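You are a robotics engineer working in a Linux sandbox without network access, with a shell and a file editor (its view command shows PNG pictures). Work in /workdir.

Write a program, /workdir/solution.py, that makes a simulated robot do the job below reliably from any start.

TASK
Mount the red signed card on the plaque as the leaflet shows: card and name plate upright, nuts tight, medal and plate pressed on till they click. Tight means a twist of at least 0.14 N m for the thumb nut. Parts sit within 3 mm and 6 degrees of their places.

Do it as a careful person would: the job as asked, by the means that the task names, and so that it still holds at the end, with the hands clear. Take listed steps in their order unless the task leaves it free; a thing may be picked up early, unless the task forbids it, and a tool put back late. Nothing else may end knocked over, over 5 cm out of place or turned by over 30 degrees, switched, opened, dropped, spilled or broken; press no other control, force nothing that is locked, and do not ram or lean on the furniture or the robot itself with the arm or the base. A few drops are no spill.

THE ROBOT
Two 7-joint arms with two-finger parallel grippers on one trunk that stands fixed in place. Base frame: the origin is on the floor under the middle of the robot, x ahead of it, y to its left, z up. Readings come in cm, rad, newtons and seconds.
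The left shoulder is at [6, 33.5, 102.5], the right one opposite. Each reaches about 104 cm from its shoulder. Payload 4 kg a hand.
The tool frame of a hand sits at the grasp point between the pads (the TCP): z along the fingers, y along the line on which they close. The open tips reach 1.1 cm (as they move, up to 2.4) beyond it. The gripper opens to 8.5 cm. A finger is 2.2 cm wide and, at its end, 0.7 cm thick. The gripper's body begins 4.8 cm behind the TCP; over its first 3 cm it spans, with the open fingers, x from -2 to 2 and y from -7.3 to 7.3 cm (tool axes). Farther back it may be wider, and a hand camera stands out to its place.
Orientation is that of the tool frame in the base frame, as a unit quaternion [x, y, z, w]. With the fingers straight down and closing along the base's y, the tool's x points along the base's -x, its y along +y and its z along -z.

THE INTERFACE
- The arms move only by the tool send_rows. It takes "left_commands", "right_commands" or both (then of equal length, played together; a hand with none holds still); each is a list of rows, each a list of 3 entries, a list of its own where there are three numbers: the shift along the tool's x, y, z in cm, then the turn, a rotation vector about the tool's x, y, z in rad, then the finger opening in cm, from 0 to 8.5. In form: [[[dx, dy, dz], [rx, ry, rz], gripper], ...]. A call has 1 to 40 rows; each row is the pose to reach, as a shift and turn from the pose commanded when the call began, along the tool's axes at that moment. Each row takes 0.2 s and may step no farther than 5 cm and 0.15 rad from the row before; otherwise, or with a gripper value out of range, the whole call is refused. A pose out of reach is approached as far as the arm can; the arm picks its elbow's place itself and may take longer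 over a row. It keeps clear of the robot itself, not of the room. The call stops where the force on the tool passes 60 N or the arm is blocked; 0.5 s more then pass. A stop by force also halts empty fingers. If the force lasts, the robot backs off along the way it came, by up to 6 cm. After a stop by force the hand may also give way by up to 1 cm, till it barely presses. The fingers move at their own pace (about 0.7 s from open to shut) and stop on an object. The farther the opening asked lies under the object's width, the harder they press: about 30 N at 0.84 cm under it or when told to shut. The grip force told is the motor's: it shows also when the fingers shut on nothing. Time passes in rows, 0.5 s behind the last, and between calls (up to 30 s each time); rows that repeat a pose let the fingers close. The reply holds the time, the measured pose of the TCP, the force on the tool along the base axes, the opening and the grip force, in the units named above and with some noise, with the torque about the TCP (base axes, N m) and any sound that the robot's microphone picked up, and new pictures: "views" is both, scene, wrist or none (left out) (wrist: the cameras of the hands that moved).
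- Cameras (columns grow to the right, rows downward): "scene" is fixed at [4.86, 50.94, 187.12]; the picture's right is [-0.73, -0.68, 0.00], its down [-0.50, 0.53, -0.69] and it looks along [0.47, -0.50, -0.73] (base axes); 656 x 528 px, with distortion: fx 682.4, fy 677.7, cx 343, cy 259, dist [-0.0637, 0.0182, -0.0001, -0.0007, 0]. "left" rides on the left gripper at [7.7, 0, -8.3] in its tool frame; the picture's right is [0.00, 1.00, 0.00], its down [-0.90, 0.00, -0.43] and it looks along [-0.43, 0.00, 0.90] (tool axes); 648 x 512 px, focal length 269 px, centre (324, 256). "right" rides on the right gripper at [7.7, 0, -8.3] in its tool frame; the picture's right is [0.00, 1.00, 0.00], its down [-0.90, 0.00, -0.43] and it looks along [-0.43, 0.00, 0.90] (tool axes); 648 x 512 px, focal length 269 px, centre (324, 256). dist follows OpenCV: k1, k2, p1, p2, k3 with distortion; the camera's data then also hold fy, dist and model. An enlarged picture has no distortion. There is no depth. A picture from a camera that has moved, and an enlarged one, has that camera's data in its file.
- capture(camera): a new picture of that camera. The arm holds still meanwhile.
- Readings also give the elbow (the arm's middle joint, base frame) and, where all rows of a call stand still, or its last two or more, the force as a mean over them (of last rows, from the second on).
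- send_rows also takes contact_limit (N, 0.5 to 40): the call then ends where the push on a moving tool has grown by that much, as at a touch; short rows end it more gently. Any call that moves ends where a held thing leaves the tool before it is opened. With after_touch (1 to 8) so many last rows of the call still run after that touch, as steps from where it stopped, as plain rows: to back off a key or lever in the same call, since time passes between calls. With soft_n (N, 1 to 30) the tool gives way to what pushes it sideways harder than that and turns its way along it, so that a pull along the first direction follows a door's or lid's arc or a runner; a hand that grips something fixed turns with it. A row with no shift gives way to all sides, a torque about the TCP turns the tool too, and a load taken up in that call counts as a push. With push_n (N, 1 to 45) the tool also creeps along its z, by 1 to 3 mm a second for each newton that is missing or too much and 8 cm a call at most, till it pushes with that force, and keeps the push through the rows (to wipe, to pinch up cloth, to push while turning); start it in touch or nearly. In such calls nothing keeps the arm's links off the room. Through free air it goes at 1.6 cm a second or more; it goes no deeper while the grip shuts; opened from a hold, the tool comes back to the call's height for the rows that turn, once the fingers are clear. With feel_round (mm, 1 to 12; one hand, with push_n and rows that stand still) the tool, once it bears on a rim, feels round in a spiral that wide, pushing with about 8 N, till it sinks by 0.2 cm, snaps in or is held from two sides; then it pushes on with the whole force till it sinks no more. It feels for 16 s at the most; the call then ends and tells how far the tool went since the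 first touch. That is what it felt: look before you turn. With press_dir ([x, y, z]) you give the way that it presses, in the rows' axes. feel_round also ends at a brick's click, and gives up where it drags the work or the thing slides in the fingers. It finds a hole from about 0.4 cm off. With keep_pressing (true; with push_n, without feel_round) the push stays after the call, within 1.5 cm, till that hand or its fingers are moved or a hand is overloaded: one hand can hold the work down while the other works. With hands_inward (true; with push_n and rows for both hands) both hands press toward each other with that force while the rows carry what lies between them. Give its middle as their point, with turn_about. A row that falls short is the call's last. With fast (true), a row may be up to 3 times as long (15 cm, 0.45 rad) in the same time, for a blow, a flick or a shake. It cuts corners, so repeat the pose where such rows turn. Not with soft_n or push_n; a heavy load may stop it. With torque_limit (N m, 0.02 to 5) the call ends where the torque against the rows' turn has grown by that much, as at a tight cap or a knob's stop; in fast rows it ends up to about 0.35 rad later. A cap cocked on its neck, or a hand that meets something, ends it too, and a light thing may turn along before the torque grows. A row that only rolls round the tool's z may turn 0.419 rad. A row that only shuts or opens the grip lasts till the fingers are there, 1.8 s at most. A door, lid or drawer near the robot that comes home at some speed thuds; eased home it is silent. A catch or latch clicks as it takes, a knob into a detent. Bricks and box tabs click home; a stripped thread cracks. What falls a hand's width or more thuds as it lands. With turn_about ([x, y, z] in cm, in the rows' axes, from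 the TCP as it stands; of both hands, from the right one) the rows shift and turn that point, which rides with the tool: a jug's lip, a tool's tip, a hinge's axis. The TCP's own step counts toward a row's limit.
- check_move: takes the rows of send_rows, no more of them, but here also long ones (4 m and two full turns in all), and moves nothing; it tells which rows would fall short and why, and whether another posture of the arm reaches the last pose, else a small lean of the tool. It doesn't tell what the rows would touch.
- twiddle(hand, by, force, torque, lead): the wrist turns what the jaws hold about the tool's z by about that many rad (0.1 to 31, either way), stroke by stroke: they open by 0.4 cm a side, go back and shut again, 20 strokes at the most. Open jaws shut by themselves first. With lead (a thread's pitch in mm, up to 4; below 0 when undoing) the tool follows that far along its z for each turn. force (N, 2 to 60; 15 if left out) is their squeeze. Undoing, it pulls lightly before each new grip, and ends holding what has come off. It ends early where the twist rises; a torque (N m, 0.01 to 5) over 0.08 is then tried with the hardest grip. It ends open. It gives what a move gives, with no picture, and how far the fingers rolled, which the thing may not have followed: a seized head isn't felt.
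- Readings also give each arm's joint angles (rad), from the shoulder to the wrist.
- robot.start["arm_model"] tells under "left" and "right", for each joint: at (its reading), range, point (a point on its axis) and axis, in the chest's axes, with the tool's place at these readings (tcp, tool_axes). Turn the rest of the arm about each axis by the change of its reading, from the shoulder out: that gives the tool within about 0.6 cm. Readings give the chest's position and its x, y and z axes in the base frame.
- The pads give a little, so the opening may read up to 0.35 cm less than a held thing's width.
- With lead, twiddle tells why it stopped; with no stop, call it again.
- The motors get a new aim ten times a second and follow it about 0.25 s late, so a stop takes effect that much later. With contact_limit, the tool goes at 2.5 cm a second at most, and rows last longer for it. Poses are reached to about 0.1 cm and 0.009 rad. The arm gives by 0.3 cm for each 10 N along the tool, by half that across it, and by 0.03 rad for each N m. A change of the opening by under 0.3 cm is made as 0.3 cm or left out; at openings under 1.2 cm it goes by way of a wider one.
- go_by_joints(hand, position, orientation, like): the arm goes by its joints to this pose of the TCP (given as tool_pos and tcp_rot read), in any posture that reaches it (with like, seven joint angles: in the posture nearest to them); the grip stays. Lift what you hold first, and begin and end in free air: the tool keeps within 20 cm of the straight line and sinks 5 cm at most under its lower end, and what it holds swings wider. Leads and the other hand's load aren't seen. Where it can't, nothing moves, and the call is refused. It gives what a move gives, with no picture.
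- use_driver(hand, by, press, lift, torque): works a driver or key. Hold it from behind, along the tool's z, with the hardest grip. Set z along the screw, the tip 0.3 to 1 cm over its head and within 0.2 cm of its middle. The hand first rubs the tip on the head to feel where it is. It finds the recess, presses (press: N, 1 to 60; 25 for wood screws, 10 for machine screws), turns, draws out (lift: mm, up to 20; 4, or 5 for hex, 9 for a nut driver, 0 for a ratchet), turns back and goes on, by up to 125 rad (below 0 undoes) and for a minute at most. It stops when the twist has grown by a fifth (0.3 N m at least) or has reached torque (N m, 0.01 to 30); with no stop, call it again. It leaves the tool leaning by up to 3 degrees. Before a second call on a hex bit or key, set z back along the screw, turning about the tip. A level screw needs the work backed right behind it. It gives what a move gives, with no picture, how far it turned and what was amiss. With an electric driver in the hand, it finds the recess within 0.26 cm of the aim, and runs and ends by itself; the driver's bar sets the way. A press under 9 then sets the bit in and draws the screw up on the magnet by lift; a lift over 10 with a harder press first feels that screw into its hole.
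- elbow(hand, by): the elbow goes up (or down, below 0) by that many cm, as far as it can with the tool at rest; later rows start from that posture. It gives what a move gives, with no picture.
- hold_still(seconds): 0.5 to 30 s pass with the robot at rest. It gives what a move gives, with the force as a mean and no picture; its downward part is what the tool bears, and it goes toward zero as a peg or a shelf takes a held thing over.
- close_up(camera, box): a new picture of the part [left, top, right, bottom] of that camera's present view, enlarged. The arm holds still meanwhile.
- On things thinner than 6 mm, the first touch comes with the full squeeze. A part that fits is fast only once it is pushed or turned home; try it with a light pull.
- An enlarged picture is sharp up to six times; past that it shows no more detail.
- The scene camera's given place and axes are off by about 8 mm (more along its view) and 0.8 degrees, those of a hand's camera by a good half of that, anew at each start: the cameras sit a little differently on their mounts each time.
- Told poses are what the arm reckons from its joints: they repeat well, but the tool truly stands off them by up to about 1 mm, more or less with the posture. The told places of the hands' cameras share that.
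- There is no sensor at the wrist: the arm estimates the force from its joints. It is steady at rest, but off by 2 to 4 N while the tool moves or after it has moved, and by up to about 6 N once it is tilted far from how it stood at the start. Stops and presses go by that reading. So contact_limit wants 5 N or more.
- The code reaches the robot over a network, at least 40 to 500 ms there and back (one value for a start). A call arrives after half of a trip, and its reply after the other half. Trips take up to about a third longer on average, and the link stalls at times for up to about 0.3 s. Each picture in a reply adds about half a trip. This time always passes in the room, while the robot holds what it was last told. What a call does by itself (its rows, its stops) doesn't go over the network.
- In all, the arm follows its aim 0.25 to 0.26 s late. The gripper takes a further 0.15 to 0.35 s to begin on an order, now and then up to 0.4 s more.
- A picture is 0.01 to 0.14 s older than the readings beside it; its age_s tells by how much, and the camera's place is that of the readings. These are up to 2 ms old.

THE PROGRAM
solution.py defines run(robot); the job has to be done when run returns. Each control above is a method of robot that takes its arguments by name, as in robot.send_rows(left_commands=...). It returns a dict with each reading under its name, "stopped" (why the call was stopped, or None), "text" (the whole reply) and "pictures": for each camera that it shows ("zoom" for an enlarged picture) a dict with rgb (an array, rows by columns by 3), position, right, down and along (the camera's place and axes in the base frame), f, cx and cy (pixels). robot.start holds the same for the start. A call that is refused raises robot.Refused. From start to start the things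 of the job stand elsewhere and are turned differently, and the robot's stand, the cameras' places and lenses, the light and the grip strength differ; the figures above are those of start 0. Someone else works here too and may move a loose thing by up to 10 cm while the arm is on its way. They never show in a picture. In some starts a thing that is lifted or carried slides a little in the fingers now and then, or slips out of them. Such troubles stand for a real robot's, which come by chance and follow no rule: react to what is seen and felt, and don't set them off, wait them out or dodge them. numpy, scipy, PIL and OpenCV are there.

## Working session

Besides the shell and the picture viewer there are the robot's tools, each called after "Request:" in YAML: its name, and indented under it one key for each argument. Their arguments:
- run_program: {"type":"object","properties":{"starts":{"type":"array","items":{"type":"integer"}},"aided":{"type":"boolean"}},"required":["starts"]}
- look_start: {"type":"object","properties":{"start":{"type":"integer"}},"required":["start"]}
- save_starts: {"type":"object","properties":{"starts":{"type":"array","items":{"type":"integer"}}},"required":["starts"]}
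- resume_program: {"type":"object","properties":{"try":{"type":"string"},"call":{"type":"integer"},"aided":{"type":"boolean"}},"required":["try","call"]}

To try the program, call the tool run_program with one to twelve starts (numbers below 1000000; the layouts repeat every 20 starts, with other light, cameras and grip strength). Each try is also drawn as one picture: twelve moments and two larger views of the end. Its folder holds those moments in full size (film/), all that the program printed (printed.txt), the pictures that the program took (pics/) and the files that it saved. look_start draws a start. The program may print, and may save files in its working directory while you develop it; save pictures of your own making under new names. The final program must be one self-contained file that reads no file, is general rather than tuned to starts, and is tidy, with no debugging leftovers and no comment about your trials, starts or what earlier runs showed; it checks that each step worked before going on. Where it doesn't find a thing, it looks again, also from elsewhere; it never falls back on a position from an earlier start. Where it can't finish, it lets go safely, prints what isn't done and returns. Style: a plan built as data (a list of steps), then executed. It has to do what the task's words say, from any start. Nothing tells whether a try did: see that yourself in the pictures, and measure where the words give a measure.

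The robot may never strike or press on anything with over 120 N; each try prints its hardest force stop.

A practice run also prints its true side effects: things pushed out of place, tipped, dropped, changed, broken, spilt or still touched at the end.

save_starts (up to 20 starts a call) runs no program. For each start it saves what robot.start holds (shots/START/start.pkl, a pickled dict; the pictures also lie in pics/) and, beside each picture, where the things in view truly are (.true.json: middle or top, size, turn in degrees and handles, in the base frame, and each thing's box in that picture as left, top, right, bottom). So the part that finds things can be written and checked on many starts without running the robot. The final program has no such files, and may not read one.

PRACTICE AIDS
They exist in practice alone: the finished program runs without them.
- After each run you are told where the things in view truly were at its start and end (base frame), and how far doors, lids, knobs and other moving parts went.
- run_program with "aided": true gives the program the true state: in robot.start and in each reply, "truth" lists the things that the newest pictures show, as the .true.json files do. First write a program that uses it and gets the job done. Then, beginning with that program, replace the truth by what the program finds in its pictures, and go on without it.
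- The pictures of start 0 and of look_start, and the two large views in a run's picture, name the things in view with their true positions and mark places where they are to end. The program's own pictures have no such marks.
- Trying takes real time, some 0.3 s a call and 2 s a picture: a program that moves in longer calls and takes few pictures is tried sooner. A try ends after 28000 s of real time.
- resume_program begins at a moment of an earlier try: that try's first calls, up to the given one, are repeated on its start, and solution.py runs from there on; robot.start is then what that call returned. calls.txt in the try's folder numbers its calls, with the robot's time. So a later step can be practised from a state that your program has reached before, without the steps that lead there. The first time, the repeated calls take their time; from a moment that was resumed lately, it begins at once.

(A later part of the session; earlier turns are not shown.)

Request:
run_program:
  starts: [152,153,154,155,156,157,158,159,160,163,168,170]

```text
start 152: the program ran to its end; ended at 1485 s after 436 calls; force stops 0; side effects: none; picture: runs/023_start152/film.png
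truly, at the start (base frame, cm): walnut plaque middle [38.9, -6.9, 95.3], turned -4.0 degrees; card bed middle [41.5, 9.8, 95.6], turned -90.0 degrees; signed card middle [41.1, -35.0, 95.1], turned -89.0 degrees; acrylic cover middle [41.5, 20.2, 95.3], turned -90.0 degrees; thumb nut middle [52.0, 22.0, 93.7], turned -156.0 degrees; thumb nut middle [32.2, 19.6, 94.5], turned 12.0 degrees; thumb nut middle [28.8, 10.3, 93.9], turned -18.0 degrees; thumb nut middle [31.0, 24.7, 94.5], turned 152.0 degrees; football medal middle [28.3, -22.0, 94.5], turned 73.0 degrees; name plate middle [52.3, -38.4, 93.7], turned 73.0 degrees; signed card middle [40.9, -24.6, 95.1], turned -89.0 degrees; parts rest middle [37.0, -29.9, 94.0], turned -89.0 degrees; parts rest middle [39.1, 15.0, 94.0], turned -90.0 degrees; card plaque leaflet middle [60.8, -4.2, 106.3], turned -88.0 degrees; third cabinet shallow drawer middle [41.3, -5.7, 81.3], slid to 0.0 (shut 0.0, open 32.0); light tent plug middle [71.8, -40.0, 106.0], turned -90.0 degrees
truly, at the end (base frame, cm): walnut plaque middle [38.8, -7.0, 95.3], turned -4.0 degrees; card bed middle [34.9, -6.7, 95.8], turned 176.0 degrees; signed card middle [34.9, -6.7, 96.1], turned -4.0 degrees; acrylic cover middle [34.9, -6.7, 96.7], turned 176.0 degrees; thumb nut middle [32.9, -0.8, 97.6], turned 27.0 degrees; thumb nut middle [37.5, -1.2, 97.6], turned -6.0 degrees; thumb nut middle [36.7, -12.5, 97.6], turned -113.0 degrees; thumb nut middle [32.1, -12.2, 97.6], turned 70.0 degrees; football medal middle [44.1, -3.7, 95.3], turned -4.0 degrees; name plate middle [43.6, -10.9, 95.3], turned -4.0 degrees; parts rest middle [37.0, -29.9, 94.0], turned -89.0 degrees; signed card middle [40.9, -24.6, 95.1], turned -89.0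 degrees; parts rest middle [39.1, 15.0, 94.0], turned -90.0 degrees
truly, parts that move: third cabinet shallow drawer slides from 0 (shut) to 320 (open) mm: 0 at the start, 0 to 0 on the way, 0 at the end; third cabinet tool drawer slides from 0 (shut) to 320 (open) mm: 0 at the start, 0 to 0 on the way, 0 at the end; second cabinet shallow drawer slides from 0 (shut) to 320 (open) mm: 0 at the start, 0 to 0 on the way, 0 at the end
The card is mounted.

start 153: the program ran to its end; ended at 1413 s after 426 calls; force stops 0; side effects: none; picture: runs/023_start153/film.png
truly, at the start (base frame, cm): walnut plaque middle [50.0, -2.2, 95.3], turned -95.0 degrees; card bed middle [51.5, 14.8, 95.6], turned -90.0 degrees; signed card middle [51.4, -32.5, 95.1], turned -91.0 degrees; acrylic cover middle [51.5, 25.2, 95.3], turned -90.0 degrees; thumb nut middle [38.7, 29.9, 93.8], turned -78.0 degrees; thumb nut middle [41.6, 22.5, 94.5], turned -90.0 degrees; thumb nut middle [38.2, 21.9, 93.7], turned 174.0 degrees; thumb nut middle [41.6, 12.5, 94.5], turned -90.0 degrees; football medal middle [41.2, -24.9, 94.5], turned 148.0 degrees; name plate middle [61.9, -34.5, 93.7], turned 99.0 degrees; parts rest middle [49.1, 20.0, 94.0], turned -90.0 degrees; signed card middle [51.6, -22.1, 95.1], turned -91.0 degrees; parts rest middle [47.5, -27.2, 94.0], turned -91.0 degrees; card plaque leaflet middle [70.8, 0.9, 106.3], turned -90.0 degrees
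truly, at the end (base frame, cm): walnut plaque middle [50.0, -2.3, 95.3], turned -95.0 degrees; card bed middle [50.4, 1.7, 95.8], turned -94.0 degrees; signed card middle [50.4, 1.7, 96.1], turned -94.0 degrees; acrylic cover middle [50.3, 1.7, 96.7], turned -95.0 degrees; thumb nut middle [56.2, 3.5, 97.6], turned -132.0 degrees; thumb nut middle [44.8, 4.5, 97.6], turned -129.0 degrees; thumb nut middle [44.4, -0.1, 97.6], turned 105.0 degrees; thumb nut middle [55.8, -1.0, 97.6], turned -98.0 degrees; football medal middle [53.2, -7.5, 95.3], turned 85.0 degrees; name plate middle [46.0, -7.0, 95.3], turned -95.0 degrees; parts rest middle [47.5, -27.2, 94.0], turned -91.0 degrees; signed card middle [51.6, -22.1, 95.1], turned -91.0 degrees; parts rest middle [49.1, 20.0, 94.0], turned -90.0 degrees
truly, parts that move: third cabinet shallow drawer slides from 0 (shut) to 320 (open) mm: 0 at the start, 0 to 0 on the way, 0 at the end; third cabinet tool drawer slides from 0 (shut) to 320 (open) mm: 0 at the start, 0 to 0 on the way, 0 at the end; second cabinet shallow drawer slides from 0 (shut) to 320 (open) mm: 0 at the start, 0 to 0 on the way, 0 at the end; third cabinet lowest drawer slides from 0 (shut) to 320 (open) mm: 0 at the start, 0 to 0 on the way, 0 at the end
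The card is mounted.

start 154: the program ran to its end; ended at 1560 s after 439 calls; force stops 0; side effects: none; picture: runs/023_start154/film.png
truly, at the start (base frame, cm): walnut plaque middle [36.5, 0.3, 95.3], turned -3.0 degrees; card bed middle [41.5, 19.8, 95.6], turned -90.0 degrees; signed card middle [43.7, -26.5, 95.1], turned -90.0 degrees; acrylic cover middle [41.5, 30.2, 95.3], turned -90.0 degrees; thumb nut middle [30.7, 31.7, 94.5], turned -90.0 degrees; thumb nut middle [41.4, 36.9, 93.7], turned 8.0 degrees; thumb nut middle [30.6, 13.6, 93.7], turned -21.0 degrees; thumb nut middle [45.4, 11.5, 93.7], turned 90.0 degrees; football medal middle [45.8, -35.7, 93.7], turned -49.0 degrees; name plate middle [35.0, -32.8, 93.8], turned -173.0 degrees; signed card middle [43.6, -16.1, 95.1], turned -90.0 degrees; parts rest middle [39.7, -21.4, 94.0], turned -90.0 degrees; parts rest middle [39.1, 25.0, 94.0], turned -90.0 degrees; card plaque leaflet middle [61.7, 6.7, 106.3], turned -91.0 degrees; light tent plug middle [71.8, -30.0, 106.0], turned -90.0 degrees; third cabinet shallow drawer middle [41.3, 4.3, 81.3], slid to 0.0 (shut 0.0, open 32.0)
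truly, at the end (base frame, cm): walnut plaque middle [36.5, 0.4, 95.3], turned -3.0 degrees; card bed middle [32.4, 0.6, 95.8], turned 177.0 degrees; signed card middle [32.4, 0.5, 96.1], turned -3.0 degrees; acrylic cover middle [32.4, 0.6, 96.7], turned 177.0 degrees; thumb nut middle [29.8, -4.9, 97.6], turned -148.0 degrees; thumb nut middle [30.5, 6.4, 97.6], turned -133.0 degrees; thumb nut middle [35.1, 6.2, 97.6], turned 10.0 degrees; thumb nut middle [34.4, -5.2, 97.6], turned 22.0 degrees; football medal middle [41.6, 3.7, 95.3], turned -3.0 degrees; name plate middle [41.2, -3.5, 95.3], turned -3.0 degrees; parts rest middle [39.1, 25.0, 94.0], turned -90.0 degrees; parts rest middle [39.7, -21.4, 94.0], turned -90.0 degrees; signed card middle [43.6, -16.1, 95.1], turned -90.0 degrees; light tent cord middle [63.0, -40.0, 94.6]
truly, parts that move: third cabinet shallow drawer slides from 0 (shut) to 320 (open) mm: 0 at the start, 0 to 0 on the way, 0 at the end; third cabinet tool drawer slides from 0 (shut) to 320 (open) mm: 0 at the start, 0 to 0 on the way, 0 at the end; second cabinet shallow drawer slides from 0 (shut) to 320 (open) mm: 0 at the start, 0 to 0 on the way, 0 at the end; second cabinet tool drawer slides from 0 (shut) to 320 (open) mm: 0 at the start, 0 to 0 on the way, 0 at the end
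The card is mounted.

start 155: the program ran to its end; ended at 1463 s after 441 calls; force stops 0; side effects: none; picture: runs/023_start155/film.png
truly, at the start (base frame, cm): walnut plaque middle [58.6, -4.5, 95.3], turned -91.0 degrees; card bed middle [61.5, 14.8, 95.6], turned -90.0 degrees; signed card middle [62.5, -31.3, 95.1], turned -90.0 degrees; acrylic cover middle [61.5, 25.2, 95.3], turned -90.0 degrees; thumb nut middle [56.0, 8.5, 93.7], turned 82.0 degrees; thumb nut middle [50.7, 24.2, 94.5], turned -63.0 degrees; thumb nut middle [51.2, 31.6, 93.7], turned 55.0 degrees; thumb nut middle [48.7, 10.7, 93.9], turned -83.0 degrees; football medal middle [50.2, -22.0, 94.6], turned -99.0 degrees; name plate middle [63.0, -41.0, 93.7], turned -36.0 degrees; parts rest middle [59.1, 20.0, 94.0], turned -90.0 degrees; parts rest middle [58.5, -26.1, 94.0], turned -90.0 degrees; signed card middle [62.4, -20.9, 95.1], turned -90.0 degrees
truly, at the end (base frame, cm): walnut plaque middle [58.6, -4.3, 95.3], turned -91.0 degrees; card bed middle [58.6, -0.2, 95.8], turned -91.0 degrees; signed card middle [58.7, -0.2, 96.1], turned -91.0 degrees; acrylic cover middle [58.6, -0.2, 96.7], turned -91.0 degrees; thumb nut middle [64.4, 1.9, 97.6], turned 104.0 degrees; thumb nut middle [53.0, 2.1, 97.6], turned -98.0 degrees; thumb nut middle [52.9, -2.5, 97.6], turned 83.0 degrees; thumb nut middle [64.3, -2.7, 97.6], turned -155.0 degrees; football medal middle [62.0, -9.3, 95.3], turned -91.0 degrees; name plate middle [54.9, -9.2, 95.3], turned -91.0 degrees; parts rest middle [58.5, -26.1, 94.0], turned -90.0 degrees; parts rest middle [59.1, 20.0, 94.0], turned -90.0 degrees; signed card middle [62.4, -20.9, 95.1], turned -90.0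 degrees
truly, parts that move: third cabinet shallow drawer slides from 0 (shut) to 320 (open) mm: 0 at the start, 0 to 0 on the way, 0 at the end; third cabinet tool drawer slides from 0 (shut) to 320 (open) mm: 0 at the start, 0 to 0 on the way, 0 at the end; second cabinet shallow drawer slides from 0 (shut) to 320 (open) mm: 0 at the start, 0 to 0 on the way, 0 at the end; second cabinet tool drawer slides from 0 (shut) to 320 (open) mm: 0 at the start, 0 to 0 on the way, 0 at the end; third cabinet lowest drawer slides from 0 (shut) to 320 (open) mm: 0 at the start, 0 to 0 on the way, 0 at the end
The card is mounted.

start 156: the program ran to its end; ended at 1746 s after 610 calls; force stops 0; side effects: none; picture: runs/023_start156/film.png
truly, at the start (base frame, cm): walnut plaque middle [51.4, 3.8, 95.3], turned -93.0 degrees; card bed middle [51.5, 19.8, 95.6], turned -90.0 degrees; signed card middle [52.4, -30.5, 95.1], turned -92.0 degrees; acrylic cover middle [51.5, 30.2, 95.3], turned -90.0 degrees; thumb nut middle [46.5, 36.8, 93.7], turned -84.0 degrees; thumb nut middle [53.7, 36.8, 93.7], turned 147.0 degrees; thumb nut middle [38.3, 31.0, 94.0], turned -81.0 degrees; thumb nut middle [41.6, 17.5, 94.5], turned -90.0 degrees; football medal middle [39.6, -18.3, 94.5], turned -134.0 degrees; name plate middle [39.2, -32.9, 94.6], turned 4.0 degrees; parts rest middle [49.1, 25.0, 94.0], turned -90.0 degrees; signed card middle [52.9, -20.1, 95.1], turned -92.0 degrees; parts rest middle [48.7, -25.1, 94.0], turned -92.0 degrees; card plaque leaflet middle [71.0, 6.0, 106.3], turned -90.0 degrees; third cabinet shallow drawer middle [51.3, 4.3, 81.3], slid to 0.0 (shut 0.0, open 32.0)
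truly, at the end (base frame, cm): walnut plaque middle [51.4, 3.8, 95.3], turned -93.0 degrees; card bed middle [51.5, 7.8, 95.8], turned -93.0 degrees; signed card middle [51.6, 7.8, 96.1], turned -93.0 degrees; acrylic cover middle [51.6, 7.8, 96.7], turned -93.0 degrees; thumb nut middle [57.2, 5.3, 97.6], turned 152.0 degrees; thumb nut middle [57.4, 9.8, 97.6], turned 167.0 degrees; thumb nut middle [45.8, 5.8, 97.6], turned -13.0 degrees; thumb nut middle [46.0, 10.4, 97.6], turned -118.0 degrees; football medal middle [54.8, -1.3, 95.3], turned -93.0 degrees; name plate middle [47.6, -1.0, 95.3], turned -93.0 degrees; parts rest middle [48.7, -25.1, 94.0], turned -92.0 degrees; parts rest middle [49.1, 25.0, 94.0], turned -90.0 degrees; signed card middle [52.9, -20.1, 95.1], turned -92.0 degrees
truly, parts that move: third cabinet shallow drawer slides from 0 (shut) to 320 (open) mm: 0 at the start, 0 to 0 on the way, 0 at the end; third cabinet tool drawer slides from 0 (shut) to 320 (open) mm: 0 at the start, 0 to 0 on the way, 0 at the end; second cabinet shallow drawer slides from 0 (shut) to 320 (open) mm: 0 at the start, 0 to 0 on the way, 0 at the end; second cabinet tool drawer slides from 0 (shut) to 320 (open) mm: 0 at the start, 0 to 0 on the way, 0 at the end; third cabinet lowest drawer slides from 0 (shut) to 320 (open) mm: 0 at the start, 0 to 0 on the way, 0 at the end
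lay the red card upright in the bed: the red card does not sit home
lay the red card upright in the bed: the red card does not sit home
lay the red card upright in the bed: the red card does not sit home
lay the red card upright in the bed: the red card does not sit home
lay the red card upright in the bed: the red card does not sit home
lay the red card upright in the bed: the red card does not sit home
screw thumb nut 1 down tight: the thumb nut sits askew in the fingers
press the name plate on, upright: the name plate is not where it was
The card is mounted.

start 157: the program ran to its end; ended at 1793 s after 592 calls; force stops 0; side effects: none; picture: runs/023_start157/film.png
truly, at the start (base frame, cm): walnut plaque middle [38.5, 2.4, 95.3], turned 173.0 degrees; card bed middle [39.6, 18.7, 95.6], turned -92.0 degrees; signed card middle [43.0, -27.9, 95.1], turned -92.0 degrees; acrylic cover middle [40.0, 29.1, 95.3], turned -92.0 degrees; thumb nut middle [30.2, 31.8, 94.5], turned -92.0 degrees; thumb nut middle [30.0, 26.8, 94.5], turned -92.0 degrees; thumb nut middle [55.3, 31.0, 93.7], turned 69.0 degrees; thumb nut middle [36.4, 36.7, 93.7], turned 120.0 degrees; football medal middle [29.0, -13.2, 93.8], turned -67.0 degrees; name plate middle [30.9, -33.1, 94.2], turned 152.0 degrees; signed card middle [43.4, -17.5, 95.1], turned -92.0 degrees; parts rest middle [39.2, -22.5, 94.0], turned -92.0 degrees; parts rest middle [37.4, 24.0, 94.0], turned -92.0 degrees; card plaque leaflet middle [60.9, 4.3, 106.3], turned -92.0 degrees; third cabinet shallow drawer middle [41.3, 4.3, 81.3], slid to 0.0 (shut 0.0, open 32.0); light tent cord middle [63.0, -40.0, 94.6]
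truly, at the end (base frame, cm): walnut plaque middle [38.5, 2.0, 95.3], turned 174.0 degrees; card bed middle [42.4, 1.5, 95.8], turned 174.0 degrees; signed card middle [42.4, 1.5, 96.1], turned 174.0 degrees; acrylic cover middle [42.6, 1.6, 96.7], turned 174.0 degrees; thumb nut middle [45.4, 7.0, 97.6], turned -131.0 degrees; thumb nut middle [39.6, -3.8, 97.6], turned -129.0 degrees; thumb nut middle [40.9, 7.5, 97.6], turned -133.0 degrees; thumb nut middle [44.2, -4.3, 97.6], turned 45.0 degrees; football medal middle [33.2, -1.0, 95.3], turned 173.0 degrees; name plate middle [34.0, 6.2, 95.3], turned 174.0 degrees; parts rest middle [37.4, 24.0, 94.0], turned -92.0 degrees; parts rest middle [39.2, -22.5, 94.0], turned -92.0 degrees; light tent button middle [19.7, -63.5, 113.0], slid to -0.0 (shut 0.0, open 0.2); signed card middle [43.4, -17.5, 95.1], turned -92.0 degrees; light tent cord middle [63.0, -40.0, 94.6]
truly, parts that move: third cabinet shallow drawer slides from 0 (shut) to 320 (open) mm: 0 at the start, 0 to 0 on the way, 0 at the end; third cabinet tool drawer slides from 0 (shut) to 320 (open) mm: 0 at the start, 0 to 0 on the way, 0 at the end; second cabinet shallow drawer slides from 0 (shut) to 320 (open) mm: 0 at the start, 0 to 0 on the way, 0 at the end; second cabinet tool drawer slides from 0 (shut) to 320 (open) mm: 0 at the start, 0 to 0 on the way, 0 at the end; third cabinet lowest drawer slides from 0 (shut) to 320 (open) mm: 0 at the start, 0 to 0 on the way, 0 at the end; light tent button slides from 0 (shut) to 2 (open) mm: -0 at the start, -0 to -0 on the way, -0 at the end
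screw thumb nut 3 down tight: the thumb nut has slipped out of the fingers
screw thumb nut 4 down tight: the thumb nut has slipped out of the fingers
press the medal on: the medal is not where it was
press the medal on: the medal is not where it was
The card is mounted.

start 158: the program ran to its end; ended at 1641 s after 465 calls; force stops 0; side effects: none; picture: runs/023_start158/film.png
truly, at the start (base frame, cm): walnut plaque middle [46.3, -9.8, 95.3], turned 86.0 degrees; card bed middle [51.5, 9.8, 95.6], turned -90.0 degrees; signed card middle [53.4, -36.5, 95.1], turned -87.0 degrees; acrylic cover middle [51.5, 20.2, 95.3], turned -90.0 degrees; thumb nut middle [41.7, 11.5, 94.5], turned -8.0 degrees; thumb nut middle [41.6, 26.9, 93.7], turned 16.0 degrees; thumb nut middle [46.1, 3.6, 93.7], turned 96.0 degrees; thumb nut middle [41.1, 15.5, 94.5], turned 108.0 degrees; football medal middle [38.5, -26.8, 93.8], turned 21.0 degrees; name plate middle [55.7, -43.8, 93.8], turned -137.0 degrees; signed card middle [52.8, -26.1, 95.1], turned -87.0 degrees; parts rest middle [49.1, -31.5, 94.0], turned -87.0 degrees; parts rest middle [49.1, 15.0, 94.0], turned -90.0 degrees; card plaque leaflet middle [71.0, -6.2, 106.3], turned -92.0 degrees; third cabinet shallow drawer middle [51.3, -5.7, 81.3], slid to 0.0 (shut 0.0, open 32.0)
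truly, at the end (base frame, cm): walnut plaque middle [46.4, -9.9, 95.3], turned 86.0 degrees; card bed middle [46.1, -13.9, 95.8], turned -95.0 degrees; signed card middle [46.1, -13.9, 96.1], turned 86.0 degrees; acrylic cover middle [46.1, -13.8, 96.7], turned -95.0 degrees; thumb nut middle [51.6, -16.6, 97.6], turned -47.0 degrees; thumb nut middle [40.2, -15.7, 97.6], turned 23.0 degrees; thumb nut middle [51.9, -12.1, 97.6], turned 28.0 degrees; thumb nut middle [40.6, -11.2, 97.6], turned 49.0 degrees; football medal middle [43.2, -4.6, 95.3], turned 86.0 degrees; name plate middle [50.4, -5.2, 95.3], turned 86.0 degrees; parts rest middle [49.1, -31.5, 94.0], turned -87.0 degrees; signed card middle [52.8, -26.1, 95.1], turned -87.0 degrees; parts rest middle [49.1, 15.0, 94.0], turned -90.0 degrees
truly, parts that move: third cabinet shallow drawer slides from 0 (shut) to 320 (open) mm: 0 at the start, 0 to 0 on the way, 0 at the end; third cabinet tool drawer slides from 0 (shut) to 320 (open) mm: 0 at the start, 0 to 0 on the way, 0 at the end; second cabinet shallow drawer slides from 0 (shut) to 320 (open) mm: 0 at the start, 0 to 0 on the way, 0 at the end; second cabinet tool drawer slides from 0 (shut) to 320 (open) mm: 0 at the start, 0 to 0 on the way, 0 at the end; third cabinet lowest drawer slides from 0 (shut) to 320 (open) mm: 0 at the start, 0 to 0 on the way, 0 at the end
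The card is mounted.

start 159: the program ran to its end; ended at 1508 s after 496 calls; force stops 0; side effects: none; picture: runs/023_start159/film.png
truly, at the start (base frame, cm): walnut plaque middle [52.3, 0.6, 95.3], turned -93.0 degrees; card bed middle [56.9, 19.9, 95.6], turned -90.0 degrees; signed card middle [58.1, -26.2, 95.1], turned -90.0 degrees; acrylic cover middle [56.8, 30.3, 95.3], turned -90.0 degrees; thumb nut middle [46.9, 32.6, 94.5], turned -90.0 degrees; thumb nut middle [43.5, 36.2, 93.7], turned -84.0 degrees; thumb nut middle [43.1, 24.1, 93.7], turned -117.0 degrees; thumb nut middle [43.1, 14.4, 93.7], turned 74.0 degrees; football medal middle [50.2, -15.5, 94.6], turned -145.0 degrees; name plate middle [58.8, -35.1, 93.7], turned 135.0 degrees; parts rest middle [54.5, 25.1, 94.0], turned -90.0 degrees; signed card middle [58.1, -15.8, 95.1], turned -90.0 degrees; parts rest middle [54.1, -21.0, 94.0], turned -90.0 degrees; card plaque leaflet middle [75.7, 4.1, 106.3], turned -90.0 degrees; third cabinet shallow drawer middle [56.3, 4.3, 81.3], slid to 0.0 (shut 0.0, open 32.0)
truly, at the end (base frame, cm): walnut plaque middle [52.1, 0.3, 95.3], turned -93.0 degrees; card bed middle [52.3, 4.3, 95.8], turned -93.0 degrees; signed card middle [52.4, 4.4, 96.1], turned -93.0 degrees; acrylic cover middle [52.3, 4.3, 96.7], turned 87.0 degrees; thumb nut middle [58.1, 6.3, 97.6], turned -131.0 degrees; thumb nut middle [46.7, 6.9, 97.6], turned -127.0 degrees; thumb nut middle [57.8, 1.7, 97.6], turned -161.0 degrees; thumb nut middle [46.5, 2.3, 97.6], turned 2.0 degrees; football medal middle [55.4, -4.9, 95.3], turned -92.0 degrees; name plate middle [48.2, -4.5, 95.3], turned -93.0 degrees; parts rest middle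 [54.5, 25.1, 94.0], turned -90.0 degrees; parts rest middle [54.1, -21.0, 94.0], turned -90.0 degrees; signed card middle [58.1, -15.8, 95.1], turned -90.0 degrees
truly, parts that move: third cabinet shallow drawer slides from 0 (shut) to 320 (open) mm: 0 at the start, 0 to 0 on the way, 0 at the end; third cabinet tool drawer slides from 0 (shut) to 320 (open) mm: 0 at the start, 0 to 0 on the way, 0 at the end; second cabinet shallow drawer slides from 0 (shut) to 320 (open) mm: 0 at the start, 0 to 0 on the way, 0 at the end; second cabinet tool drawer slides from 0 (shut) to 320 (open) mm: 0 at the start, 0 to 0 on the way, 0 at the end; third cabinet lowest drawer slides from 0 (shut) to 320 (open) mm: 0 at the start, 0 to 0 on the way, 0 at the end
set the cover on the studs: the cover has slipped out of the fingers
press the medal on: the plaque is not where it was
The card is mounted.

start 160: the program ran to its end; ended at 1645 s after 560 calls; force stops 0; side effects: none; picture: runs/023_start160/film.png
truly, at the start (base frame, cm): walnut plaque middle [56.6, -8.1, 95.3], turned -89.0 degrees; card bed middle [56.5, 9.8, 95.6], turned -90.0 degrees; signed card middle [56.0, -34.5, 95.1], turned -89.0 degrees; acrylic cover middle [56.5, 20.2, 95.3], turned -90.0 degrees; thumb nut middle [60.6, 26.6, 93.7], turned 81.0 degrees; thumb nut middle [43.5, 26.7, 93.7], turned -90.0 degrees; thumb nut middle [43.6, 8.2, 93.8], turned -44.0 degrees; thumb nut middle [44.1, 0.7, 93.7], turned -173.0 degrees; football medal middle [43.4, -23.2, 94.6], turned -150.0 degrees; name plate middle [47.0, -45.1, 93.7], turned 6.0 degrees; signed card middle [55.7, -24.1, 95.1], turned -89.0 degrees; parts rest middle [51.9, -29.4, 94.0], turned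 -89.0 degrees
truly, at the end (base frame, cm): walnut plaque middle [56.4, -8.3, 95.3], turned -88.0 degrees; card bed middle [56.2, -4.2, 95.8], turned -88.0 degrees; signed card middle [56.1, -4.2, 96.1], turned -88.0 degrees; acrylic cover middle [56.3, -4.4, 96.7], turned -88.0 degrees; thumb nut middle [50.6, -6.8, 97.6], turned -70.0 degrees; thumb nut middle [50.4, -2.2, 97.6], turned -113.0 degrees; thumb nut middle [61.8, -1.8, 97.6], turned -105.0 degrees; thumb nut middle [62.0, -6.4, 97.6], turned 143.0 degrees; football medal middle [60.2, -13.2, 95.3], turned -88.0 degrees; name plate middle [53.0, -13.4, 95.3], turned -87.0 degrees; parts rest middle [51.9, -29.4, 94.0], turned -89.0 degrees; signed card middle [56.0, -24.4, 95.1], turned -93.0 degrees; parts rest middle [54.1, 15.0, 94.0], turned -90.0 degrees
truly, parts that move: third cabinet shallow drawer slides from 0 (shut) to 320 (open) mm: 0 at the start, 0 to 0 on the way, 0 at the end; third cabinet tool drawer slides from 0 (shut) to 320 (open) mm: 0 at the start, 0 to 0 on the way, 0 at the end; second cabinet shallow drawer slides from 0 (shut) to 320 (open) mm: 0 at the start, 0 to 0 on the way, 0 at the end; second cabinet tool drawer slides from 0 (shut) to 320 (open) mm: 0 at the start, 0 to 0 on the way, 0 at the end; third cabinet lowest drawer slides from 0 (shut) to 320 (open) mm: 0 at the start, 0 to 0 on the way, 0 at the end
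screw thumb nut 4 down tight: the thumb nut has slipped out of the fingers
press the medal on: the medal has slipped out of the fingers
press the name plate on, upright: the name plate has slipped out of the fingers
The card is mounted.

start 163: the program ran to its end; ended at 2020 s after 741 calls; force stops 0; side effects: none; picture: runs/023_start163/film.png
truly, at the start (base frame, cm): walnut plaque middle [58.9, -14.7, 95.3], turned -174.0 degrees; card bed middle [61.4, 1.3, 95.6], turned -94.0 degrees; signed card middle [61.7, -45.3, 95.1], turned -88.0 degrees; acrylic cover middle [62.1, 11.7, 95.3], turned -94.0 degrees; thumb nut middle [56.2, 22.5, 93.7], turned 7.0 degrees; thumb nut middle [48.8, 14.8, 94.0], turned 96.0 degrees; thumb nut middle [51.7, 4.7, 94.5], turned -94.0 degrees; thumb nut middle [46.0, -1.0, 93.7], turned 107.0 degrees; football medal middle [49.2, -33.1, 94.5], turned -141.0 degrees; name plate middle [49.4, -40.3, 94.5], turned 102.0 degrees; parts rest middle [59.3, 6.7, 94.0], turned -94.0 degrees; signed card middle [61.2, -34.9, 95.1], turned -88.0 degrees; parts rest middle [57.4, -40.2, 94.0], turned -88.0 degrees; card plaque leaflet middle [81.0, -9.0, 106.3], turned -90.0 degrees; third cabinet shallow drawer middle [61.3, -10.7, 81.3], slid to 0.0 (shut 0.0, open 32.0)
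truly, at the end (base frame, cm): walnut plaque middle [58.9, -15.0, 95.3], turned -173.0 degrees; card bed middle [62.9, -14.4, 95.8], turned 8.0 degrees; signed card middle [62.9, -14.4, 96.1], turned -172.0 degrees; acrylic cover middle [62.9, -14.4, 96.7], turned 8.0 degrees; thumb nut middle [61.3, -20.4, 97.6], turned -35.0 degrees; thumb nut middle [65.9, -19.8, 97.6], turned -82.0 degrees; thumb nut middle [64.4, -8.5, 97.6], turned -140.0 degrees; thumb nut middle [59.9, -9.1, 97.6], turned -157.0 degrees; football medal middle [54.4, -19.2, 95.3], turned -172.0 degrees; name plate middle [53.5, -12.1, 95.3], turned -173.0 degrees; parts rest middle [57.4, -40.2, 94.0], turned -88.0 degrees; signed card middle [61.2, -34.9, 95.1], turned -88.0 degrees
truly, parts that move: third cabinet shallow drawer slides from 0 (shut) to 320 (open) mm: 0 at the start, 0 to 0 on the way, 0 at the end; third cabinet tool drawer slides from 0 (shut) to 320 (open) mm: 0 at the start, 0 to 0 on the way, 0 at the end; second cabinet shallow drawer slides from 0 (shut) to 320 (open) mm: 0 at the start, 0 to 0 on the way, 0 at the end; second cabinet tool drawer slides from 0 (shut) to 320 (open) mm: 0 at the start, 0 to 0 on the way, 0 at the end; third cabinet lowest drawer slides from 0 (shut) to 320 (open) mm: 0 at the start, 0 to 0 on the way, 0 at the end
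set the card bed on the studs: the card bed has slipped out of the fingers
lay the red card upright in the bed: the red card has slid too far in the fingers
lay the red card upright in the bed: the red card does not sit home
set the cover on the studs: the cover has slipped out of the fingers
screw thumb nut 1 down tight: the thumb nut has slipped out of the fingers
screw thumb nut 4 down tight: the thumb nut did not come tight
press the name plate on, upright: the name plate is not where it was
The card is mounted.

start 168: the program ran to its end; ended at 1759 s after 501 calls; force stops 1, the hardest at 60 N; side effects: none; picture: runs/023_start168/film.png
truly, at the start (base frame, cm): walnut plaque middle [40.2, -3.0, 95.3], turned -96.0 degrees; card bed middle [41.7, 14.6, 95.6], turned -89.0 degrees; signed card middle [43.1, -31.2, 95.1], turned -90.0 degrees; acrylic cover middle [41.6, 25.0, 95.3], turned -89.0 degrees; thumb nut middle [41.1, 31.9, 93.7], turned 166.0 degrees; thumb nut middle [31.8, 22.2, 94.5], turned -89.0 degrees; thumb nut middle [28.2, 17.8, 94.0], turned -89.0 degrees; thumb nut middle [31.9, 12.2, 94.5], turned -89.0 degrees; football medal middle [31.1, -39.5, 93.7], turned 61.0 degrees; name plate middle [52.7, -25.1, 93.7], turned 100.0 degrees; signed card middle [43.1, -20.8, 95.1], turned -90.0 degrees; parts rest middle [39.3, 19.8, 94.0], turned -89.0 degrees; parts rest middle [39.1, -26.0, 94.0], turned -90.0 degrees; card plaque leaflet middle [61.0, 1.0, 106.3], turned -90.0 degrees; third cabinet shallow drawer middle [41.3, -0.7, 81.3], slid to 0.0 (shut 0.0, open 32.0); light tent plug middle [71.8, -35.0, 106.0], turned -90.0 degrees
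truly, at the end (base frame, cm): walnut plaque middle [40.2, -3.2, 95.3], turned -96.0 degrees; card bed middle [40.6, 0.7, 95.8], turned -97.0 degrees; signed card middle [40.7, 0.7, 96.1], turned -97.0 degrees; acrylic cover middle [40.6, 0.7, 96.7], turned -96.0 degrees; thumb nut middle [46.5, 2.4, 97.6], turned -169.0 degrees; thumb nut middle [35.2, 3.6, 97.6], turned -122.0 degrees; thumb nut middle [34.7, -1.0, 97.6], turned 54.0 degrees; thumb nut middle [46.0, -2.1, 97.6], turned -100.0 degrees; football medal middle [43.3, -8.6, 95.3], turned 84.0 degrees; name plate middle [36.1, -7.8, 95.3], turned -96.0 degrees; parts rest middle [39.1, -26.0, 94.0], turned -90.0 degrees; signed card middle [43.1, -20.8, 95.1], turned -90.0 degrees; parts rest middle [39.3, 19.8, 94.0], turned -89.0 degrees
truly, parts that move: third cabinet shallow drawer slides from 0 (shut) to 320 (open) mm: 0 at the start, 0 to 0 on the way, 0 at the end; third cabinet tool drawer slides from 0 (shut) to 320 (open) mm: 0 at the start, 0 to 0 on the way, 0 at the end; second cabinet shallow drawer slides from 0 (shut) to 320 (open) mm: 0 at the start, 0 to 0 on the way, 0 at the end; second cabinet tool drawer slides from 0 (shut) to 320 (open) mm: 0 at the start, 0 to 0 on the way, 0 at the end
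set the cover on the studs: the cover has slipped out of the fingers
The card is mounted.

start 170: the program ran to its end; ended at 1689 s after 498 calls; force stops 0; side effects: none; picture: runs/023_start170/film.png
truly, at the start (base frame, cm): walnut plaque middle [55.3, 6.0, 95.3], turned 95.0 degrees; card bed middle [56.4, 23.6, 95.6], turned -86.0 degrees; signed card middle [56.7, -23.1, 95.1], turned -88.0 degrees; acrylic cover middle [55.7, 33.9, 95.3], turned -86.0 degrees; thumb nut middle [63.6, 41.7, 93.7], turned -75.0 degrees; thumb nut middle [42.6, 31.4, 94.0], turned -75.0 degrees; thumb nut middle [46.3, 25.6, 94.5], turned -86.0 degrees; thumb nut middle [46.6, 20.6, 94.5], turned -86.0 degrees; football medal middle [66.6, -20.9, 93.7], turned -35.0 degrees; name plate middle [58.6, -30.7, 93.7], turned -140.0 degrees; parts rest middle [53.6, 28.6, 94.0], turned -86.0 degrees; parts rest middle [52.5, -18.0, 94.0], turned -88.0 degrees; signed card middle [56.4, -12.7, 95.1], turned -88.0 degrees; card plaque leaflet middle [76.0, 11.0, 106.3], turned -90.0 degrees; third cabinet shallow drawer middle [56.3, 9.3, 81.3], slid to 0.0 (shut 0.0, open 32.0)
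truly, at the end (base frame, cm): walnut plaque middle [55.4, 6.0, 95.3], turned 96.0 degrees; card bed middle [55.9, 2.0, 95.8], turned -84.0 degrees; signed card middle [55.9, 2.1, 96.1], turned 96.0 degrees; acrylic cover middle [55.9, 2.0, 96.7], turned -84.0 degrees; thumb nut middle [50.4, -0.9, 97.6], turned 153.0 degrees; thumb nut middle [61.3, 4.9, 97.6], turned -163.0 degrees; thumb nut middle [61.7, 0.3, 97.6], turned -110.0 degrees; thumb nut middle [49.9, 3.7, 97.6], turned -112.0 degrees; football medal middle [51.4, 10.6, 95.3], turned -84.0 degrees; name plate middle [58.5, 11.3, 95.3], turned 96.0 degrees; parts rest middle [53.6, 28.6, 94.0], turned -86.0 degrees; parts rest middle [52.5, -18.0, 94.0], turned -88.0 degrees; signed card middle [56.4, -12.7, 95.1], turned -88.0 degrees
truly, parts that move: third cabinet shallow drawer slides from 0 (shut) to 320 (open) mm: 0 at the start, 0 to 0 on the way, 0 at the end; third cabinet tool drawer slides from 0 (shut) to 320 (open) mm: 0 at the start, 0 to 0 on the way, 0 at the end; second cabinet shallow drawer slides from 0 (shut) to 320 (open) mm: 0 at the start, 0 to 0 on the way, 0 at the end; second cabinet tool drawer slides from 0 (shut) to 320 (open) mm: 0 at the start, 0 to 0 on the way, 0 at the end; third cabinet lowest drawer slides from 0 (shut) to 320 (open) mm: 0 at the start, 0 to 0 on the way, 0 at the end
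set the card bed on the studs: the card bed has slipped out of the fingers
set the cover on the studs: the cover has slipped out of the fingers
screw thumb nut 4 down tight: the thumb nut has slipped out of the fingers
The card is mounted.
```

```bash
cd /workdir; cp -r src /tmp/src_023; sed -n '/STEP 4/,/STEP 5/p' runs/023_start156/log.txt | grep -v "plan \|grip " | cut -c1-170 | sed 's/| stopped in row.*//; s/send_rows the//' | head -64
```

```text
 339 #170 STEP 4 lay the red card upright in the bed
 350 #177 plaque right [51.42 3.81 95.20|-92.7° t0.4°] 0.59
 354 #180 confirm red card [-0.002 -0.006 0.004] [0.050 -0.065 -0.020] joint 0.82 own 0.81
 360 #186 hold red card FIRM 0.74[-0.017 0.011 -0.002]-0.00 0.75[-0.003 0.004 -0.027]0.16
 373 #191 hold red card FIRM 0.71[0.002 -0.003 -0.001]-0.02 0.72[0.013 -0.003 -0.020]0.08
 375 #193 confirm plaque [0.005 -0.004 0.013] [0.010 -0.000 0.009] joint 0.59 own 0.64
 380 #196 insert red card rise 0.15 off [-0.019 -0.020] F [-1.100 -0.200 3.800] N 17.80
 389 #204 plaque right [51.42 3.82 95.23|-92.6° t0.3°] 0.61
 389 #204 accept red card score 0.67 aside 0.04 rise 0.42 deg 2.47 [0.007 0.042 0.225]
 389 #204 SETBACK the red card does not sit home
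 398 #211 inspect left red card [51.631 7.820 96.805] -> [51.66 7.79 96.42|-92.8° t2.0°] fit 0.84 colour 0.79 above 3.09
 410 #218 plaque right [51.41 3.83 95.20|-92.6° t0.3°] 0.62
 410 #218 accept red card score 0.69 aside 0.04 rise 0.46 deg 2.52 [0.010 0.042 0.256]
 410 #218 SETBACK the red card does not sit home
 420 #225 inspect left red card [51.627 7.826 96.806] -> [51.65 7.81 96.37|-92.7° t2.1°] fit 0.75 colour 0.79 above 3.03
 433 #232 plaque right [51.43 3.83 95.22|-92.6° t0.3°] 0.60
 433 #232 accept red card score 0.66 aside 0.05 rise 0.42 deg 2.45 [0.010 0.053 0.219]
 433 #232 SETBACK the red card does not sit home
 443 #239 inspect left red card [51.648 7.823 96.793] -> [51.64 7.80 96.37|-92.9° t2.3°] fit 0.75 colour 0.80 above 3.01
 455 #246 plaque right [51.41 3.82 95.19|-92.7° t0.3°] 0.63
 455 #246 accept red card score 0.69 aside 0.03 rise 0.48 deg 2.59 [0.008 0.030 0.270]
 455 #246 SETBACK the red card does not sit home
 464 #253 inspect left red card [51.612 7.822 96.809] -> [51.65 7.78 96.35|-92.8° t2.1°] fit 0.63 colour 0.83 above 3.00
 487 #260 plaque right [51.43 3.82 95.22|-92.6° t0.3°] 0.61
 487 #260 accept red card score 0.69 aside 0.05 rise 0.46 deg 2.59 [0.011 0.045 0.252]
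 487 #260 SETBACK the red card does not sit home
 497 #267 inspect left red card [51.642 7.819 96.819] -> [51.65 7.79 96.38|-92.8° t2.1°] fit 0.74 colour 0.79 above 3.04
 510 #274 plaque right [51.42 3.80 95.21|-92.7° t0.3°] 0.58
 510 #274 accept red card score 0.75 aside 0.01 rise 0.53 deg 2.84 [0.003 0.013 0.297]
 510 #274 SETBACK the red card does not sit home
 520 #281 inspect left red card [51.605 7.805 96.856] -> [51.64 7.79 96.38|-92.8° t2.3°] fit 0.73 colour 0.80 above 3.02
 528 #287 plaque left [51.47 3.79 95.07|-92.7° t0.3°] 0.64
 532 #290 confirm red card [0.009 0.008 0.002] [0.017 0.084 0.004] joint 0.77 own 0.78
 539 #296 hold red card FIRM 0.69[0.023 -0.001 0.002]0.15 0.69[0.022 0.000 0.005]0.16
 542 #299 hold red card FIRM 0.72[0.000 -0.002 0.001]0.04 0.72[-0.003 -0.001 0.007]0.00
 543 #301 confirm plaque [-0.007 0.007 -0.001] [0.002 0.003 -0.024] joint 0.66 own 0.72
 548 #304 insert red card rise 0.18 off [-0.009 -0.025] F [-0.800 1.200 4.300] N 18.00
 557 #312 plaque left [51.47 3.80 95.07|-92.7° t0.3°] 0.64
 557 #312 accept red card score 0.73 aside 0.03 rise 0.06 deg 0.14 [0.029 0.009 0.045]
 557 #312 STEP 5 set the cover on the studs
```

```bash
cd /workdir && sed -n '/STEP 9/,/STEP 10/p' runs/023_start163/log.txt | cut -c1-200; grep -B6 -A3 "SETBACK the plaque" runs/023_start159/log.txt | cut -c1-200
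```

```text
1481 #557 STEP 9 screw thumb nut 4 down tight
1481 #557 plan thumb nut right relay w 2.06 held [-1.03 0.00 2.57|-49.1° t60.0°] pick [44.37 -0.25 95.04|-27.8° t119.9°] place [51.41 1.83 96.39|146.1° t150.0°]
1504 #561 confirm thumb nut [0.021 0.011 0.087] [-0.142 0.053 0.229] joint 0.74 own 0.43
1509 #564 grip thumb nut right [44.37 -0.19 95.09|-27.8° t119.5°] open 2.08 N 43.40 miss [0.038 0.030 0.010] F [0.700 0.000 1.800]
1512 #567 hold thumb nut FIRM 0.76[0.001 -0.009 0.001]-0.02 0.79[-0.065 -0.010 0.088]-0.16
1525 #572 hold thumb nut FIRM 0.55[-0.006 0.001 0.001]-0.01 0.42[0.490 0.000 -0.131]32.06
1528 #573 laid [53.21 0.63 94.65|-124.1° t90.1°] tool [51.43 1.84 96.39|146.1° t150.1°] F [1.900 0.600 6.600]
1544 #583 inspect left thumb nut [52.630 1.017 95.051] -> [53.47 0.99 94.82|56.0° t90.0°] fit 0.81 colour 0.50 above 0.92
1544 #583 plan thumb nut right relay w 2.06 held [-0.43 -0.00 1.87|106.1° t120.0°] pick [53.79 0.46 96.63|150.7° t149.0°] place [52.31 -0.75 96.20|-123.9° t134.4°]
1558 #590 inspect right thumb nut [52.892 1.378 95.218] -> [53.41 0.94 94.66|55.8° t89.8°] fit 0.77 colour 0.48 above 0.76
1558 #590 plan thumb nut right relay w 2.06 held [-0.43 0.00 2.07|130.9° t120.0°] pick [53.79 0.35 96.65|150.7° t149.3°] place [52.23 -0.87 96.31|-123.9° t134.4°]
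1574 #595 confirm thumb nut [0.016 -0.002 0.009] [0.108 0.177 -1.123] joint 0.77 own 0.59
1579 #598 grip thumb nut right [53.86 0.32 96.70|150.1° t149.4°] open 1.95 N 30.20 miss [0.022 0.028 0.057] F [0.700 -2.600 1.900]
1581 #601 hold thumb nut FIRM 0.67[-0.079 -0.015 -0.002]0.05 0.69[-0.058 -0.014 -0.040]0.36
1595 #606 hold thumb nut FIRM 0.82[0.000 -0.003 -0.000]0.07 0.84[-0.003 -0.003 0.003]0.53
1599 #607 laid [53.23 0.63 95.15|87.0° t14.4°] tool [52.18 -0.91 96.28|-124.0° t134.3°] F [0.200 0.000 4.900]
1613 #616 inspect right thumb nut [53.134 0.480 94.869] -> [52.95 0.20 95.11|0.5° t0.2°] fit 0.81 colour 0.86 above 0.86
1613 #616 plan thumb nut right final w 2.06 held [0.00 0.00 1.42|30.0° t180.0°] pick [52.94 0.20 96.53|30.5° t179.8°] place [59.93 -8.80 99.65|36.4° t179.8°]
1619 #619 confirm thumb nut [0.001 0.000 -0.009] [-0.032 -0.076 0.539] joint 0.80 own 0.78
1625 #622 grip thumb nut right [52.91 0.22 96.51|31.0° t179.7°] open 2.08 N 43.50 miss [0.017 0.031 -0.011] F [-0.500 1.100 2.800]
1627 #625 hold thumb nut FIRM 0.87[-0.024 -0.008 -0.001]-0.01 0.87[-0.043 -0.010 0.023]0.03
1632 #628 hold thumb nut SLID 0.14[0.005 0.002 0.000]0.00 0.71[-0.014 0.002 0.604]0.68
1634 #630 confirm plaque [-0.001 -0.008 0.010] [-0.004 -0.002 -0.025] joint 0.60 own 0.53
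1639 #633    > send_rows stopped in row 10 (right hand): TOUCH
1639 #633 insert thumb nut rise 0.71 off [0.011 0.008] F [0.800 0.200 2.200] N 42.90
1701 #634 twiddle [60.00 -8.83 98.70|176.1° t1.4°] open 3.15 F [1.000 -0.300 1.500] 15.88
1772 #635 twiddle [59.98 -8.86 98.50|-173.6° t1.6°] open 3.15 F [-0.500 0.400 1.300] 15.53
1799 #636    > twiddle stopped: the grip shut on nothing
1799 #636 twiddle [60.01 -8.87 98.78|34.4° t1.4°] open 0.00 F [0.400 -1.000 1.200] 0.54
1800 #637 SETBACK the thumb nut did not come tight
1806 #643 inspect right thumb nut [60.006 -8.852 98.481] -> [59.94 -8.83 98.38|4.9° t0.1°] fit 0.83 colour 0.84 above 4.13
1812 #646 confirm thumb nut [0.001 -0.005 0.012] [-0.145 -0.452 0.302] joint 0.82 own 0.82
1854 #649    > twiddle stopped: the twist at the wrist rose to the torque asked for
1854 #649 twiddle [60.01 -8.83 98.35|-30.5° t0.3°] open 2.95 F [0.200 1.100 1.200] 6.51
1862 #656 plaque right [58.91 -14.66 95.06|-173.6° t0.2°] 0.63
1862 #656 accept thumb nut score 0.68 aside 0.01 rise 0.05 deg 1.92 [0.001 0.006 0.017]
1862 #656 STEP 10 press the medal on
1347 #394    > send_rows stopped in row 11 (right hand): TOUCH
1347 #394 insert medal rise 0.64 off [0.021 -0.038] F [-2.800 2.300 1.800] N 33.30
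1354 #395    > send_rows the right tool went since the first touch: [-0.28, -0.24, -0.01] | stopped in row 2 (right hand): it sank and bears again, or is held from two sides
1354 #395 insert medal rise 0.62 off [-0.259 -0.278] F [-5.100 1.100 2.900] N 32.40
1356 #398 hold medal FIRM 0.69[-0.002 0.004 0.001]0.14 0.77[0.001 0.005 -0.007]1.32
1358 #400 confirm plaque [0.001 -0.002 -0.003] [-0.003 0.008 0.010] joint 0.57 own 0.15
1358 #400 SETBACK the plaque is not where it was
1365 #404 hold medal FIRM 0.71[-0.003 0.001 0.001]0.14 0.75[0.005 0.002 -0.012]1.02
1368 #405 laid [50.98 -20.94 95.11|45.1° t0.2°] tool [50.96 -20.89 96.63|30.0° t179.6°] F [-2.900 2.700 3.500]
1376 #413 inspect right medal [50.981 -20.941 94.761] -> [51.09 -20.84 95.28|52.0° t0.5°] fit 0.81 colour 0.67 above 0.94
```

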